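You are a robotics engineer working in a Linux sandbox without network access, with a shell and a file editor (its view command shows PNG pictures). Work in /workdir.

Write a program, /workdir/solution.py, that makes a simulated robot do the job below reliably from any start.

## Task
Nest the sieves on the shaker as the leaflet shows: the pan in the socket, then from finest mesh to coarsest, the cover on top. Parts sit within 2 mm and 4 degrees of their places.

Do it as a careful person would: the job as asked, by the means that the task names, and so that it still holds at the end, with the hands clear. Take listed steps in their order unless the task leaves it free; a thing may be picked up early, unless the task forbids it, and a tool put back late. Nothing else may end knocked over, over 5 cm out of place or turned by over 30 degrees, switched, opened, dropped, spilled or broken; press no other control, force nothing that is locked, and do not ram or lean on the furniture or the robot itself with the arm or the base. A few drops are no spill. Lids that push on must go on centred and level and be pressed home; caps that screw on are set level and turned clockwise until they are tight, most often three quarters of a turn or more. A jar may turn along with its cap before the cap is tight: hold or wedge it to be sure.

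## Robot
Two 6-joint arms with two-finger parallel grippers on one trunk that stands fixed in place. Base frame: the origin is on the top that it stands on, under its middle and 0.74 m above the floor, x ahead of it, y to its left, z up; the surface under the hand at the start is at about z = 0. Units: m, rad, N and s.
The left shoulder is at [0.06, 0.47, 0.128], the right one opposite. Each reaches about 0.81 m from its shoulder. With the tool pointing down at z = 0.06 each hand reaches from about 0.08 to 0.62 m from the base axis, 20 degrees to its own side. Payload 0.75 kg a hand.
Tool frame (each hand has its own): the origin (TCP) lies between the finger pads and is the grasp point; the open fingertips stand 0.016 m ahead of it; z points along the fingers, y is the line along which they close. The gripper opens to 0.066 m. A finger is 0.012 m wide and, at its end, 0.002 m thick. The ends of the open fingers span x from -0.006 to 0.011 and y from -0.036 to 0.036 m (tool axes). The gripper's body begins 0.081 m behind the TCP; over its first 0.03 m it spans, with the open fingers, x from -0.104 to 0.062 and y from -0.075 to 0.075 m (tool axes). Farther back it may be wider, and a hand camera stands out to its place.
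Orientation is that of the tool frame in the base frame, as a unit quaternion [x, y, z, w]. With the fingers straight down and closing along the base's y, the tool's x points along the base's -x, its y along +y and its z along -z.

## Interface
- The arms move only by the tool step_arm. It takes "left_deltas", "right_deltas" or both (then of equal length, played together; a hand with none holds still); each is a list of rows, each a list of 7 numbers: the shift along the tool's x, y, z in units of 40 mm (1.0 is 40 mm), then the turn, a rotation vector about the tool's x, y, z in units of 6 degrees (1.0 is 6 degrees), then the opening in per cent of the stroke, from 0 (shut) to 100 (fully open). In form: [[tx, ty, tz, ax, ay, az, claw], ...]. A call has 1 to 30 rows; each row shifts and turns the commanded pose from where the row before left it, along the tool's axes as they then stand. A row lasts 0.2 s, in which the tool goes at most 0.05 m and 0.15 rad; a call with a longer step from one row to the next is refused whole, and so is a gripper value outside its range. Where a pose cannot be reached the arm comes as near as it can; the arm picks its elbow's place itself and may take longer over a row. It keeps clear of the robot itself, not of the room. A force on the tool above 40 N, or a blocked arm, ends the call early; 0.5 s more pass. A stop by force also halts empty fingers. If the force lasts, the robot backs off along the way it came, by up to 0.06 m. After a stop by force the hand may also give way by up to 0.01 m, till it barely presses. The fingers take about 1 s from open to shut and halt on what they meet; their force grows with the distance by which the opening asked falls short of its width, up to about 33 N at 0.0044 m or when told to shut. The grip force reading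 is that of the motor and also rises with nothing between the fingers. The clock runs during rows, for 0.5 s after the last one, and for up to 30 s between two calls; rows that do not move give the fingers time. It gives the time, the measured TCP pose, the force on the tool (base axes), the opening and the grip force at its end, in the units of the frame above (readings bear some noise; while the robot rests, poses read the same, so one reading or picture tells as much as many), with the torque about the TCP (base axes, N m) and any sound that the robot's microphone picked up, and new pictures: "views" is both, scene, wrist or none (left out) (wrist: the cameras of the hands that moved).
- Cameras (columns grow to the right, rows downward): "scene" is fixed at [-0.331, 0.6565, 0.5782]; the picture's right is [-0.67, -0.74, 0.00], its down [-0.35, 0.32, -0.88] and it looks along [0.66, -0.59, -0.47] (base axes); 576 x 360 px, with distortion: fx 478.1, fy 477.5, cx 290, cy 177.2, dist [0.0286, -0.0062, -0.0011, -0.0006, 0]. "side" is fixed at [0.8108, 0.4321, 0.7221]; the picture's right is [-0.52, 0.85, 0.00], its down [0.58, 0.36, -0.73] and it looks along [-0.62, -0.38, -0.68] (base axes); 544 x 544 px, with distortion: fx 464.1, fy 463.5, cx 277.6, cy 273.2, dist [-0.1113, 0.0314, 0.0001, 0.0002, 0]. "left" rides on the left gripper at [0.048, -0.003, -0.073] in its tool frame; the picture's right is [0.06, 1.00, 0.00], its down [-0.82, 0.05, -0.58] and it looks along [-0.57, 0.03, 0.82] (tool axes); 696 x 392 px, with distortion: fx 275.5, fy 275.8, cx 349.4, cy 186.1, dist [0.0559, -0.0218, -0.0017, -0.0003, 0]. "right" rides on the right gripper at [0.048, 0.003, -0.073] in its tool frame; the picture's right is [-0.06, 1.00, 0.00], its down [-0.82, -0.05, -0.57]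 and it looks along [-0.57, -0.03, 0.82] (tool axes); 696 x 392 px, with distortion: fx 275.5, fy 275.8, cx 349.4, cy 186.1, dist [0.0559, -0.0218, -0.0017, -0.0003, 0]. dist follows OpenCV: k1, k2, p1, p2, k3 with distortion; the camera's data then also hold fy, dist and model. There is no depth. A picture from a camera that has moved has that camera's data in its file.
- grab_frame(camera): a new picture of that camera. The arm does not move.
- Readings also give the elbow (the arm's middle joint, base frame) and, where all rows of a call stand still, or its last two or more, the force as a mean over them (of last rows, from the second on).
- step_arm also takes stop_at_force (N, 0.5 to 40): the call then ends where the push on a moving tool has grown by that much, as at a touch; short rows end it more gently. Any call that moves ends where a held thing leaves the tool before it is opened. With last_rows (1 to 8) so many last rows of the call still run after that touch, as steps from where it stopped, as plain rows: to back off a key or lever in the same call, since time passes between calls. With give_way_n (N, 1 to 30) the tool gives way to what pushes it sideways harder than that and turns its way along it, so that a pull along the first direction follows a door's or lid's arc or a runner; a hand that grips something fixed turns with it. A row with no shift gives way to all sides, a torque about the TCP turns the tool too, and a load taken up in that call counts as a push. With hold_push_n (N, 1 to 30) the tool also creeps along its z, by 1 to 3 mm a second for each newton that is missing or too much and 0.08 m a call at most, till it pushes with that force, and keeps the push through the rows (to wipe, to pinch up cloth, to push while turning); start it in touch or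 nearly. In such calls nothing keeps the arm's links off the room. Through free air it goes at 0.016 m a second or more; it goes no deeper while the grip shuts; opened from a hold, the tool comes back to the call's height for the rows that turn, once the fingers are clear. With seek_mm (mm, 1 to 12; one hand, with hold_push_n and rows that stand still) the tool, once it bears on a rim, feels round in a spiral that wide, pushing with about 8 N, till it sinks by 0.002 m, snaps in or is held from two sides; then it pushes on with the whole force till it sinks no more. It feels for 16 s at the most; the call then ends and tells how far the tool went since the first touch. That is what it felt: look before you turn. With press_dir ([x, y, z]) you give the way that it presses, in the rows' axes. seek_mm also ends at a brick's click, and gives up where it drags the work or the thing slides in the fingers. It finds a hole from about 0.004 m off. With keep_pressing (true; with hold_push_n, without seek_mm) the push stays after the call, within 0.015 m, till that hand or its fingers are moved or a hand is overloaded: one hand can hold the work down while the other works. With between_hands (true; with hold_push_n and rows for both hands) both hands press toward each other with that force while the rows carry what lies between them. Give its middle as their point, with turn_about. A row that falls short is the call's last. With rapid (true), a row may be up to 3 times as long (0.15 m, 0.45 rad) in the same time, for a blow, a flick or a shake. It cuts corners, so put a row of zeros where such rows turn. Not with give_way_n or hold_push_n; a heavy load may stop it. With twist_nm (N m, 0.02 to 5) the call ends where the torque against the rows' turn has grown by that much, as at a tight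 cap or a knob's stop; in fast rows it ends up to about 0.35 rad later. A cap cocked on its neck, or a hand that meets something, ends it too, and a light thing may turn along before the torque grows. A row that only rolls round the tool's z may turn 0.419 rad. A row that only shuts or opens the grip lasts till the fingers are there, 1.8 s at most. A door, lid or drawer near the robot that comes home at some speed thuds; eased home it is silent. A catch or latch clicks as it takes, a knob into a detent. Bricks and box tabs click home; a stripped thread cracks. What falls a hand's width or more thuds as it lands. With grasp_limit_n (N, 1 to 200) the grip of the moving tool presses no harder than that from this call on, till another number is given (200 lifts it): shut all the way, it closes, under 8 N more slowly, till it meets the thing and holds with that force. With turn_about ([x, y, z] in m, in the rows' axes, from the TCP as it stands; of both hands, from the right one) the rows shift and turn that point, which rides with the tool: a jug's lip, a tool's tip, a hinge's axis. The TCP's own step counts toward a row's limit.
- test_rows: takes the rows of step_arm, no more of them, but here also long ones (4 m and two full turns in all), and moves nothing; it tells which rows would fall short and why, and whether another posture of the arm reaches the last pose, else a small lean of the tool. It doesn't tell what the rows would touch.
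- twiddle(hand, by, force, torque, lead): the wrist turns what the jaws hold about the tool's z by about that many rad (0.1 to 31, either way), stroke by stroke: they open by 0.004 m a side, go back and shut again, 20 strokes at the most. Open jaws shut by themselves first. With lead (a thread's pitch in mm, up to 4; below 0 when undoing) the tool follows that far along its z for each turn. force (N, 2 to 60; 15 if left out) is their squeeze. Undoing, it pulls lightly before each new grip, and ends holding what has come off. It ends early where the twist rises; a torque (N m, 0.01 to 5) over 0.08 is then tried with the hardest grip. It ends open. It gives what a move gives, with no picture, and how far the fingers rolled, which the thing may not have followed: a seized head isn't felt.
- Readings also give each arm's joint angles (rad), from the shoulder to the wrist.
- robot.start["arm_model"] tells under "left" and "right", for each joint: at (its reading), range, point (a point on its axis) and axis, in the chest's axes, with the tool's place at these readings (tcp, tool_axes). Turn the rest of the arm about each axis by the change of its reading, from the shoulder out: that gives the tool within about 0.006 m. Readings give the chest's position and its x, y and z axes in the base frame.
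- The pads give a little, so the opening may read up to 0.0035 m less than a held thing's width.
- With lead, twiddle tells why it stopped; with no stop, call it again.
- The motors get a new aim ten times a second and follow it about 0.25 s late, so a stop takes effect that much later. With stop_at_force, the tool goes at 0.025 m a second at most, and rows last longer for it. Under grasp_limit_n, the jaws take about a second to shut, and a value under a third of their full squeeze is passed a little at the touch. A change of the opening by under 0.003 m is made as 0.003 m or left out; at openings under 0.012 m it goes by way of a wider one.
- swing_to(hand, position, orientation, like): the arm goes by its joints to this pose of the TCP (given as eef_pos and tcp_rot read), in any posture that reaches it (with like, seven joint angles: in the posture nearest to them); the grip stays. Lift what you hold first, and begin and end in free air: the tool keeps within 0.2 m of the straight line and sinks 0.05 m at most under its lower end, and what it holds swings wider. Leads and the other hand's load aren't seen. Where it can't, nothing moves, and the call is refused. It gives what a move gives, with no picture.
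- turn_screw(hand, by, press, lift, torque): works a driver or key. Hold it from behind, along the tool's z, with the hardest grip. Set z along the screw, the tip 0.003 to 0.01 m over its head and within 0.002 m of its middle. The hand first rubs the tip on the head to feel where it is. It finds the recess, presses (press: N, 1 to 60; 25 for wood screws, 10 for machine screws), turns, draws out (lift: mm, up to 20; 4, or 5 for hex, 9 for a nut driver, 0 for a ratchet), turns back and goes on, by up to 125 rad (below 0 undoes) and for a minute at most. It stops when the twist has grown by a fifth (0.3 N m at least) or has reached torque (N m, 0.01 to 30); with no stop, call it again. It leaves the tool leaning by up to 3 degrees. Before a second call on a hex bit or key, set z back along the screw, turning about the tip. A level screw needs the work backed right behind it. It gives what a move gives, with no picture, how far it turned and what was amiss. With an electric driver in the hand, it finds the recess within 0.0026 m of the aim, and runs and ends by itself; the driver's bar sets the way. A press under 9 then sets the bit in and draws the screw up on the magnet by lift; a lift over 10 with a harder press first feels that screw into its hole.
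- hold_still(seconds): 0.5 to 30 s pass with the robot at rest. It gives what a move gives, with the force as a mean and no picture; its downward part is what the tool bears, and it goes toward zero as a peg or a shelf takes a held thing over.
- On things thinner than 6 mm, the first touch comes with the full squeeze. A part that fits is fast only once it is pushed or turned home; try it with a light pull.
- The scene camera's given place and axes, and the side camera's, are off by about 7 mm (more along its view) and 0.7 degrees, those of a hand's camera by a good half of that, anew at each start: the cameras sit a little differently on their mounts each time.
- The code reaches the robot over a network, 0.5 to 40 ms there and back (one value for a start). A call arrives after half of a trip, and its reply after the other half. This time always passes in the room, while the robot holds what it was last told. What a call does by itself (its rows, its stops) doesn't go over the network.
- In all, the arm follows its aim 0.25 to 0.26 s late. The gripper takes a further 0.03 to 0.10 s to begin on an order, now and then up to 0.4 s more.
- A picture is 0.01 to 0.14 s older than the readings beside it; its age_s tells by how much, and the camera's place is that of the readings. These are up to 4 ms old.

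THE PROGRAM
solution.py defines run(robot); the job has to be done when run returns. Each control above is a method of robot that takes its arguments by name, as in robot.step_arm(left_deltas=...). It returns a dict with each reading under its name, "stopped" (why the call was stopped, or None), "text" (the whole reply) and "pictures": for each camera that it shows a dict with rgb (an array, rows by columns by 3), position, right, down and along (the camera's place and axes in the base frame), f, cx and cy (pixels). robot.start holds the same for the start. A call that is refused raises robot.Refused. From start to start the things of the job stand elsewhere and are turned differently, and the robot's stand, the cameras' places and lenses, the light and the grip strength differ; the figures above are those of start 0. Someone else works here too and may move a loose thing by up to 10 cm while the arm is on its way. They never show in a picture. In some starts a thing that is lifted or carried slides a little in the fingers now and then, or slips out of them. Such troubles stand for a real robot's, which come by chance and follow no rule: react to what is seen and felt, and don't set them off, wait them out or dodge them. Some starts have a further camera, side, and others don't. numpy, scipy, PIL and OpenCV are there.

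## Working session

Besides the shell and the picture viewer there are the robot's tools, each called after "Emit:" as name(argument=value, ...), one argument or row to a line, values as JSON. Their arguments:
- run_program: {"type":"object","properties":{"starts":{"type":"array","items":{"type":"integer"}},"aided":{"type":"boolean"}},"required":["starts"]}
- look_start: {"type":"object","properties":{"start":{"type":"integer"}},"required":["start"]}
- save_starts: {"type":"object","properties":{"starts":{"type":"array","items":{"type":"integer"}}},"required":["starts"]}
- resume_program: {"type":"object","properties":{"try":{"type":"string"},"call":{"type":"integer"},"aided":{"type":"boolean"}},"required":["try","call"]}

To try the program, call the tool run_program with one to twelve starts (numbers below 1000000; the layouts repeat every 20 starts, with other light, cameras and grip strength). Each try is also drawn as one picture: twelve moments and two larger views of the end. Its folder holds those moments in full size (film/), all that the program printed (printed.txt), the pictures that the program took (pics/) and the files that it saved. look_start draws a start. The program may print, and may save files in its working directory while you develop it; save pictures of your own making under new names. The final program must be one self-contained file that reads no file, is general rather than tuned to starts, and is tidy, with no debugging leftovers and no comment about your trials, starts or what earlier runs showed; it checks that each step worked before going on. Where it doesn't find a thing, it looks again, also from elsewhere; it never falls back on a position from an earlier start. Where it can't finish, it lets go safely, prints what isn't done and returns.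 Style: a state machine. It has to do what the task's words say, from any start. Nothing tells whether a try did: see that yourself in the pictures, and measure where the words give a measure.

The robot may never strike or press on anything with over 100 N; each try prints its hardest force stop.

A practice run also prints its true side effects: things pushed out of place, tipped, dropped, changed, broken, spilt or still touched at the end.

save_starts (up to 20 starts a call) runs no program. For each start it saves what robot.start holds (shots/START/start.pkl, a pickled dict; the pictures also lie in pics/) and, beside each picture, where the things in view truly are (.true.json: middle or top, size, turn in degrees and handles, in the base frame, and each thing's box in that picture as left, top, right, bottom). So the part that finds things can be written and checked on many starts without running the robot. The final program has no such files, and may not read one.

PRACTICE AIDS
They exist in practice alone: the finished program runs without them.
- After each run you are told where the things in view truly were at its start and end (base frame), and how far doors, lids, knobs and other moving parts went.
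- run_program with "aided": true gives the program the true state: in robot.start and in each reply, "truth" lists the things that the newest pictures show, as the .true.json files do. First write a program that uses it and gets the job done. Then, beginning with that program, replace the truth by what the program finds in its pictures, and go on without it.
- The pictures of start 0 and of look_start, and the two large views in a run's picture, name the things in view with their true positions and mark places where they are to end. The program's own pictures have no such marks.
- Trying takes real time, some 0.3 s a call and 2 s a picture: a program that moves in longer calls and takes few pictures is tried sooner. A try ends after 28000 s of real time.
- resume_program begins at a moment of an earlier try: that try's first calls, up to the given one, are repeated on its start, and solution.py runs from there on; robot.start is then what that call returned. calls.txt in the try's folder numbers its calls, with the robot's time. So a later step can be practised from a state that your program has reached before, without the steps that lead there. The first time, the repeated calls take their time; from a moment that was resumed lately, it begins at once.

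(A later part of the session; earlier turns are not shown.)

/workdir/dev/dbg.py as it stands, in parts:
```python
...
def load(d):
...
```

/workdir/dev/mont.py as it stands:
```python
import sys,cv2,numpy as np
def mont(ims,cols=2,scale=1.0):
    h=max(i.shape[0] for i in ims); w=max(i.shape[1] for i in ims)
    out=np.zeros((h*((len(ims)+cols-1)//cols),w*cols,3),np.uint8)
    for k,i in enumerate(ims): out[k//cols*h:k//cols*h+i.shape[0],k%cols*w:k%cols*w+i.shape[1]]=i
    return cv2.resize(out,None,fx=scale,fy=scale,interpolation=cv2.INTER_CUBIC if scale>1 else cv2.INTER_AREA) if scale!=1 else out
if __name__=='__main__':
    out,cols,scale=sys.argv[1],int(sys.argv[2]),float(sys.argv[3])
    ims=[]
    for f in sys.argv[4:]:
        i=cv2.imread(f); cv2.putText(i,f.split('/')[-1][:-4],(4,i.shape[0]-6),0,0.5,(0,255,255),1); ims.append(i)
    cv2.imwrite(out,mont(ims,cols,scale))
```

View /workdir/runs/008_start2/film.png

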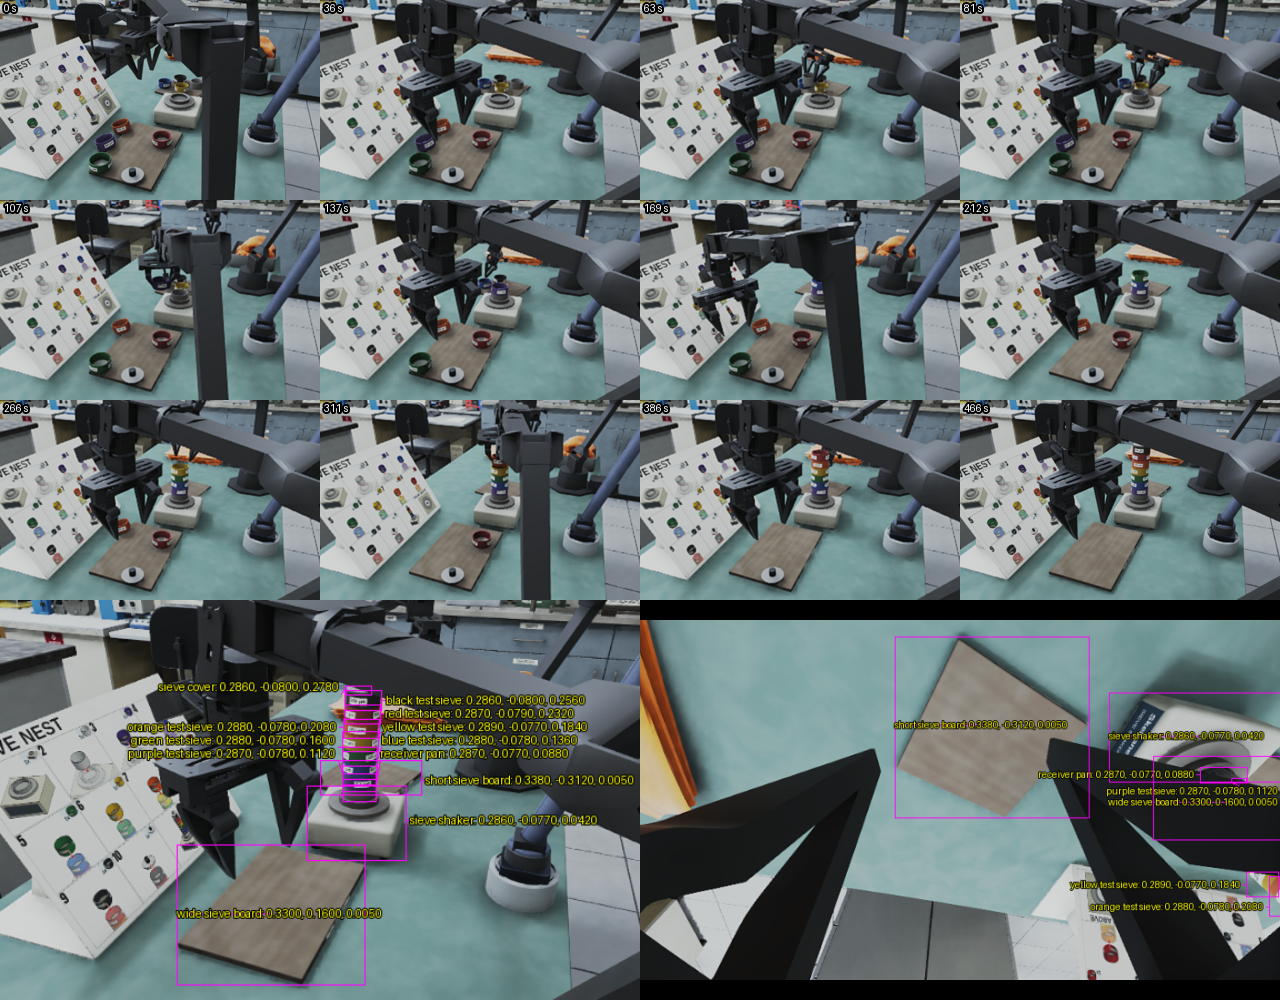

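```bash
cd /workdir && cat > dev/t9.py <<'E'
import pickle,numpy as np
np.set_printoptions(precision=1,suppress=True,linewidth=200)
L=pickle.load(open('runs/008_start2/log.pkl','rb'))
M=L['moves']
prev=None
for i,(st,arm,aim,read) in enumerate(M):
    if prev is not None and prev[1]==arm and st in('align','lower','release') and prev[0] in('align','lower') and i>150:
        print(i,st[:3],arm[0],'q',np.round(read[[1,2,4]],2).tolist(),'daim',(aim-prev[2])[[1,2,4]]*1000,'dread',(read-prev[3])[[1,2,4]]*1000,'lag',(aim-read)[[1,2,4]]*1000)
    prev=(st,arm,aim,read)
E
python3 dev/t9.py | tail -75; sed -n 385,425p runs/008_start2/calls.txt
```

```text
164 ali r q [0.02, 1.51, 1.15] daim [ -0.9  41.2 -40.3] dread [ -0.3  36.8 -36.5] lag [ 4.1 11.3 -7.9]
165 ali r q [0.02, 1.51, 1.15] daim [-1.1  6.5 -5.5] dread [ 0.1  7.7 -6.1] lag [ 2.9 10.1 -7.2]
166 low r q [0.02, 1.53, 1.14] daim [ -1.6  13.8 -12.2] dread [ -0.2  13.8 -12.3] lag [ 1.4 10.1 -7.2]
167 low r q [0.02, 1.53, 1.13] daim [ -0.5  10.6 -10.1] dread [ 1.7  6.7 -6.8] lag [ -0.8  14.  -10.5]
168 low r q [0.02, 1.55, 1.12] daim [ -1.3  11.5 -10.3] dread [ -0.8  12.4 -11.5] lag [-1.2 13.2 -9.3]
169 low r q [0.02, 1.56, 1.11] daim [  0.2   9.8 -10. ] dread [ -1.2  12.7 -11.6] lag [ 0.1 10.2 -7.6]
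170 low r q [0.02, 1.57, 1.09] daim [ 0.3  9.7 -9.9] dread [ -3.9   7.8 -13. ] lag [ 4.3 12.1 -4.6]
171 low r q [0.01, 1.57, 1.08] daim [ 0.3  9.6 -9.9] dread [ -3.4   6.  -10.1] lag [ 8.1 15.7 -4.5]
172 rel r q [0.0, 1.43, 1.28] daim [ -39.7 -170.3  209.9] dread [ -13.5 -144.4  199.7] lag [-18.1 -10.3   5.8]
181 ali r q [0.11, 1.3, 1.38] daim [ -8.1  51.2 -43.2] dread [ -0.6  55.3 -45.8] lag [-7.9 12.2 -8.2]
182 ali r q [0.11, 1.28, 1.4] daim [  1.4 -34.6  33.2] dread [  0.1 -21.1  25.6] lag [-6.6 -1.3 -0.6]
183 ali r q [0.11, 1.28, 1.4] daim [ 0.7  6.6 -7.3] dread [ 0.2 -0.6  0.4] lag [-6.1  5.8 -8.2]
184 ali r q [0.11, 1.28, 1.4] daim [ 0.5  7.1 -7.6] dread [ 1.  -0.9 -4.8] lag [ -6.6  13.8 -11. ]
185 ali r q [0.11, 1.29, 1.39] daim [-3.8 13.4 -9.6] dread [-0.3  8.1 -7.5] lag [-10.1  19.1 -13.1]
186 low r q [0.11, 1.32, 1.37] daim [ -6.3  25.8 -19.4] dread [ -0.1  30.7 -20.7] lag [-16.3  14.2 -11.8]
187 low r q [0.11, 1.29, 1.4] daim [  3.9 -40.4  36.5] dread [  0.8 -25.8  26.8] lag [-13.2  -0.3  -2.1]
188 low r q [0.11, 1.29, 1.4] daim [ 0.5  8.6 -9.1] dread [-0.2 -2.   0.4] lag [-12.6  10.4 -11.6]
189 low r q [0.11, 1.3, 1.38] daim [ -0.5  12.6 -12.1] dread [ -1.7   9.3 -14.6] lag [-11.4  13.7  -9. ]
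190 low r q [0.11, 1.31, 1.38] daim [-3.8 11.5 -7.7] dread [ 1.6  5.4 -4.2] lag [-16.7  19.8 -12.4]
191 low r q [0.11, 1.31, 1.38] daim [-3.7  4.8 -1.1] dread [-0.2  6.6 -0.3] lag [-20.3  18.  -13.2]
192 low r q [0.11, 1.33, 1.36] daim [ -2.1  12.8 -10.7] dread [ -1.3  16.1 -14.7] lag [-21.1  14.7  -9.2]
193 low r q [0.11, 1.34, 1.35] daim [ -1.4  11.9 -10.5] dread [-1.  10.7 -9.7] lag [-21.6  16.  -10. ]
194 low r q [0.1, 1.35, 1.34] daim [ -1.3  11.8 -10.4] dread [ -5.7   9.6 -10.2] lag [-17.2  18.2 -10.3]
195 low r q [0.1, 1.36, 1.33] daim [ -1.2  11.6 -10.4] dread [ -6.   10.4 -11.5] lag [-12.4  19.4  -9.2]
196 rel r q [0.09, 1.14, 1.55] daim [  11.2 -243.5  232.2] dread [  -1.3 -214.9  217.9] lag [ 0.1 -9.2  5.1]
205 ali l q [0.47, 0.8, 1.24] daim [-22.9  46.5 -44.2] dread [-12.3  39.9 -34.9] lag [-29.9   6.6 -10.6]
206 ali l q [0.47, 0.75, 1.29] daim [  8.4 -65.1  56.6] dread [  3.8 -52.9  51.9] lag [-25.3  -5.6  -5.9]
207 ali l q [0.47, 0.76, 1.28] daim [ -7.5  28.5 -20.9] dread [ -2.5   5.8 -10.7] lag [-30.4  17.  -16. ]
208 ali l q [0.47, 0.79, 1.26] daim [-12.4  37.7 -25.3] dread [ -2.4  32.8 -22.7] lag [-40.4  21.9 -18.6]
209 ali l q [0.46, 0.75, 1.29] daim [ 11.9 -55.9  44. ] dread [ -2.7 -37.4  35.1] lag [-25.7   3.4  -9.8]
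210 ali l q [0.47, 0.78, 1.27] daim [ -5.5  38.6 -33.1] dread [  1.4  24.3 -26.8] lag [-32.6  17.7 -16.1]
211 low l q [0.46, 0.82, 1.24] daim [ -7.7  32.2 -24.4] dread [ -6.7  40.9 -29.1] lag [-33.6   9.  -11.4]
212 low l q [0.45, 0.78, 1.27] daim [ 15.8 -58.3  42.5] dread [ -4.5 -35.2  30.1] lag [-13.3 -14.1   1. ]
213 low l q [0.46, 0.79, 1.25] daim [ -4.1  42.7 -38.6] dread [  5.8   7.6 -18.1] lag [-23.2  21.  -19.5]
214 low l q [0.46, 0.84, 1.21] daim [-12.7  41.3 -28.6] dread [ -2.3  47.3 -33.9] lag [-33.6  15.  -14.2]
215 low l q [0.46, 0.79, 1.26] daim [ 13.4 -71.   57.6] dread [ -0.2 -50.9  49.3] lag [-20.   -5.1  -5.9]
216 low l q [0.46, 0.8, 1.24] daim [ -1.9  27.7 -25.8] dread [  1.5  11.8 -20.7] lag [-23.4  10.7 -10.9]
217 low l q [0.46, 0.83, 1.22] daim [-10.1  29.7 -19.6] dread [ -2.6  29.5 -21. ] lag [-30.8  10.9  -9.5]
218 low l q [0.46, 0.8, 1.25] daim [ 10.6 -53.1  42.5] dread [  1.1 -29.3  29.8] lag [-21.3 -12.9   3.2]
219 low l q [0.46, 0.8, 1.24] daim [ -1.5  15.  -13.5] dread [ 1.2  0.1 -6.9] lag [-24.    2.1  -3.4]
220 low l q [0.46, 0.82, 1.23] daim [ -8.3  26.4 -18.2] dread [ -1.6  18.7 -14.4] lag [-30.6   9.8  -7.1]
221 low l q [0.45, 0.84, 1.21] daim [-10.8  28.  -17.2] dread [ -7.5  28.2 -16.2] lag [-33.9   9.6  -8.2]
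222 low l q [0.44, 0.86, 1.2] daim [ -4.6  17.8 -13.2] dread [ -5.1  19.  -13.9] lag [-33.4   8.4  -7.5]
223 low l q [0.43, 0.88, 1.18] daim [ -4.3  17.3 -13. ] dread [ -9.6  19.7 -17.5] lag [-28.1   6.1  -3. ]
224 low l q [0.43, 0.9, 1.17] daim [ -4.   16.8 -12.8] dread [ -8.9  17.5 -14.5] lag [-23.3   5.4  -1.3]
225 rel l q [0.42, 0.67, 1.4] daim [  10.7 -236.8  226.1] dread [  -4.  -229.6  228.2] lag [-8.5 -1.9 -3.4]
```

```bash
cd /workdir && ls runs/003_start0/pics runs/002_start0/pics tmp; python3 - <<'E'
import json
d=json.load(open('shots/2/pics/000_scene.true.json'))
print(json.dumps(d)[:2500])
E
```

```text
runs/002_start0/pics:
000_left.json
000_left.png
000_right.json
000_right.png
000_scene.json
000_scene.png
000_side.json
000_side.png
004_left.json
004_left.png
004_scene.json
004_scene.png
005_right.json
005_right.png
005_scene.json
005_scene.png
006_right.json
006_right.png
007_right.json
007_right.png
060_right.json
060_right.png
061_right.json
061_right.png
063_right.json
063_right.png
065_right.json
065_right.png
065_scene.json
065_scene.png
066_right.json
066_right.png
067_right.json
067_right.png
068_right.json
068_right.png
069_right.json
069_right.png

runs/003_start0/pics:
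000_left.json
000_left.png
000_right.json
000_right.png
000_scene.json
000_scene.png
000_side.json
000_side.png
004_right.json
004_right.png
008_right.json
008_right.png
011_right.json
011_right.png
012_right.json
012_right.png
014_right.json
014_right.png
015_right.json
015_right.png
018_right.json
018_right.png
018_scene.json
018_scene.png
019_left.json
019_left.png
020_left.json
020_left.png
021_left.json
021_left.png
022_left.json
022_left.png
119_right.json
119_right.png
120_right.json
120_right.png
122_right.json
122_right.png

tmp:
a.png
b.png
obs.pkl
ov.txt
rec.pkl
sc0.png
sc10.png
sock.pkl
{"time_s": 0.0, "things": [{"name": "sieve shaker", "centre": [0.286, -0.077, 0.042], "size": [0.15, 0.15, 0.084], "yaw": 5.0, "tilt": 0, "foot_top_z": [0.0, 0.084], "box": [276, 167, 364, 234]}, {"name": "receiver pan", "centre": [0.287, -0.346, 0.026], "size": [0.058, 0.058, 0.031], "yaw": -103.0, "tilt": 0, "foot_top_z": [0.01, 0.041], "box": [342, 141, 364, 162]}, {"name": "purple test sieve", "centre": [0.436, 0.181, 0.022], "size": [0.058, 0.058, 0.031], "yaw": -119.0, "tilt": 16, "foot_top_z": [-0.004, 0.047], "box": [170, 239, 208, 273]}, {"name": "blue test sieve", "centre": [0.421, -0.295, 0.026], "size": [0.058, 0.058, 0.031], "yaw": -20.0, "tilt": 0, "foot_top_z": [0.01, 0.041], "box": [285, 140, 308, 160]}, {"name": "green test sieve", "centre": [0.396, 0.272, 0.026], "size": [0.058, 0.058, 0.031], "yaw": 166.0, "tilt": 0, "foot_top_z": [0.01, 0.041], "box": [159, 274, 201, 314]}, {"name": "yellow test sieve", "centre": [0.337, -0.276, 0.026], "size": [0.058, 0.058, 0.031], "yaw": 7.0, "tilt": 0, "foot_top_z": [0.01, 0.041], "box": [315, 148, 339, 168]}, {"name": "orange test sieve", "centre": [0.434, 0.086, 0.022], "size": [0.058, 0.058, 0.031], "yaw": -147.0, "tilt":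 17, "foot_top_z": [-0.005, 0.049], "box": [201, 213, 235, 243]}, {"name": "red test sieve", "centre": [0.281, 0.112, 0.026], "size": [0.058, 0.058, 0.031], "yaw": -96.0, "tilt": 0, "foot_top_z": [0.01, 0.041], "box": [274, 234, 309, 268]}, {"name": "black test sieve", "centre": [0.37, -0.365, 0.026], "size": [0.058, 0.058, 0.031], "yaw": -103.0, "tilt": 0, "foot_top_z": [0.01, 0.041], "box": [313, 134, 336, 150]}, {"name": "sieve cover", "centre": [0.3, 0.274, 0.024], "size": [0.058, 0.058, 0.027], "yaw": -147.0, "tilt": 0, "foot_top_z": [0.01, 0.037], "box": [218, 301, 259, 332]}, {"name": "wide sieve board", "centre": [0.33, 0.16, 0.005], "size": [0.27, 0.18, 0.01], "yaw": -90.0, "tilt": 0, "foot_top_z": [0.0, 0.01], "box": [159, 220, 328, 346]}, {"name": "short sieve board", "centre": [0.338, -0.312, 0.005], "size": [0.19, 0.18, 0.01], "yaw": -103.0, "tilt": 0, "foot_top_z": [0.0, 0.01], "box": [279, 143, 364, 175]}, {"name": "sieve nest leaflet", "centre": [0.609, 0.146, 0.133], "size": [0.42, 0.193, 0.265], "yaw": -88.0, "tilt": 0, "foot_top_z": [0.0, 0.265], "box": [-8, 65, 217, 325]}]}
```

```bash
cd /workdir && python3 dev/mont.py tmp/a.png 2 1.0 runs/003_start0/pics/019_left.png runs/003_start0/pics/020_left.png runs/003_start0/pics/021_left.png runs/003_start0/pics/022_left.png
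```

```text
(no output)
```

View /workdir/tmp/a.png

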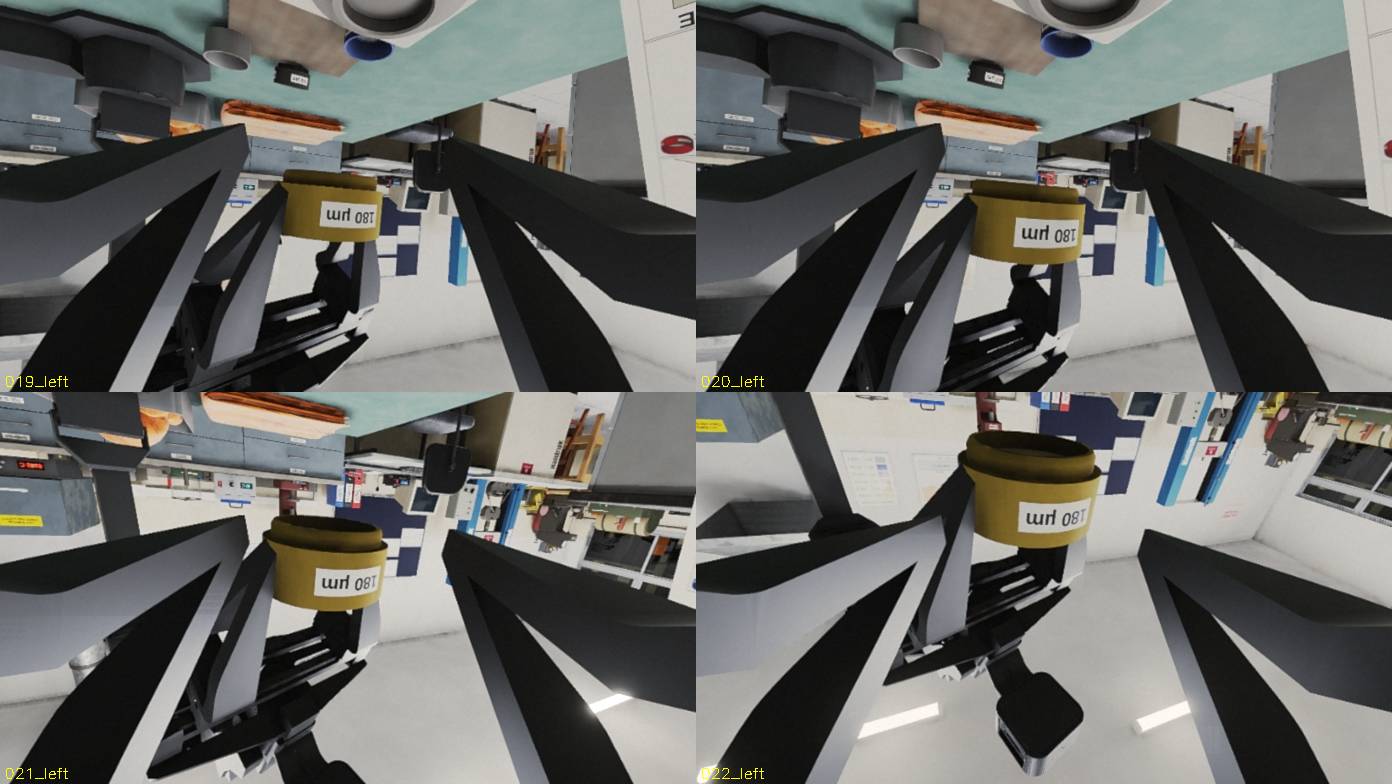

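```bash
cd /workdir && python3 - <<'E'
import json,cv2,glob,numpy as np
best=[]
for s in range(20):
    d=json.load(open(f'shots/{s}/pics/000_scene.true.json'))
    for t in d['things']:
        if 'leaflet' in t['name']: print(s,t['centre'],t['yaw'],t['box'])
E
python3 - <<'E'
import cv2
i=cv2.imread('/workdir/runs/008_start2/film/11_466s.png'); print(i.shape)
cv2.imwrite('/workdir/tmp/a.png',cv2.resize(i[int(i.shape[0]*.15):int(i.shape[0]*.95),:int(i.shape[1]*.42)],None,fx=4,fy=4,interpolation=cv2.INTER_CUBIC) if i.shape[1]<700 else i)
E
```

```text
0 [0.529, 0.206, 0.133] -95.0 [57, 92, 283, 258]
1 [0.527, 0.187, 0.133] -94.0 [-8, 84, 256, 334]
2 [0.609, 0.146, 0.133] -88.0 [-8, 65, 217, 325]
3 [0.564, 0.162, 0.133] -91.0 [19, 81, 261, 280]
4 [0.602, 0.188, 0.133] -90.0 [56, 97, 281, 271]
5 [0.59, 0.226, 0.133] -88.0 [-8, 103, 211, 362]
6 [0.556, 0.203, 0.133] -87.0 [115, 107, 276, 239]
7 [0.543, 0.262, 0.133] -91.0 [-8, 100, 247, 362]
8 [0.505, 0.224, 0.133] -88.0 [-8, 101, 192, 362]
9 [0.608, 0.214, 0.133] -89.0 [-8, 50, 198, 328]
10 [0.572, 0.148, 0.133] -87.0 [43, 104, 277, 278]
11 [0.581, 0.259, 0.133] -92.0 [104, 146, 353, 362]
12 [0.557, 0.26, 0.133] -88.0 [112, 148, 274, 361]
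13 [0.561, 0.246, 0.133] -89.0 [33, 105, 262, 294]
14 [0.605, 0.214, 0.133] -92.0 [109, 119, 273, 251]
15 [0.593, 0.203, 0.133] -92.0 [9, 99, 252, 350]
16 [0.445, 0.191, 0.133] -91.0 [277, 94, 442, 221]
17 [0.584, 0.19, 0.133] -89.0 [63, 128, 284, 362]
18 [0.52, 0.206, 0.133] -91.0 [-9, 97, 214, 362]
19 [0.507, 0.135, 0.133] -88.0 [125, 122, 288, 245]
(400, 640, 3)
```

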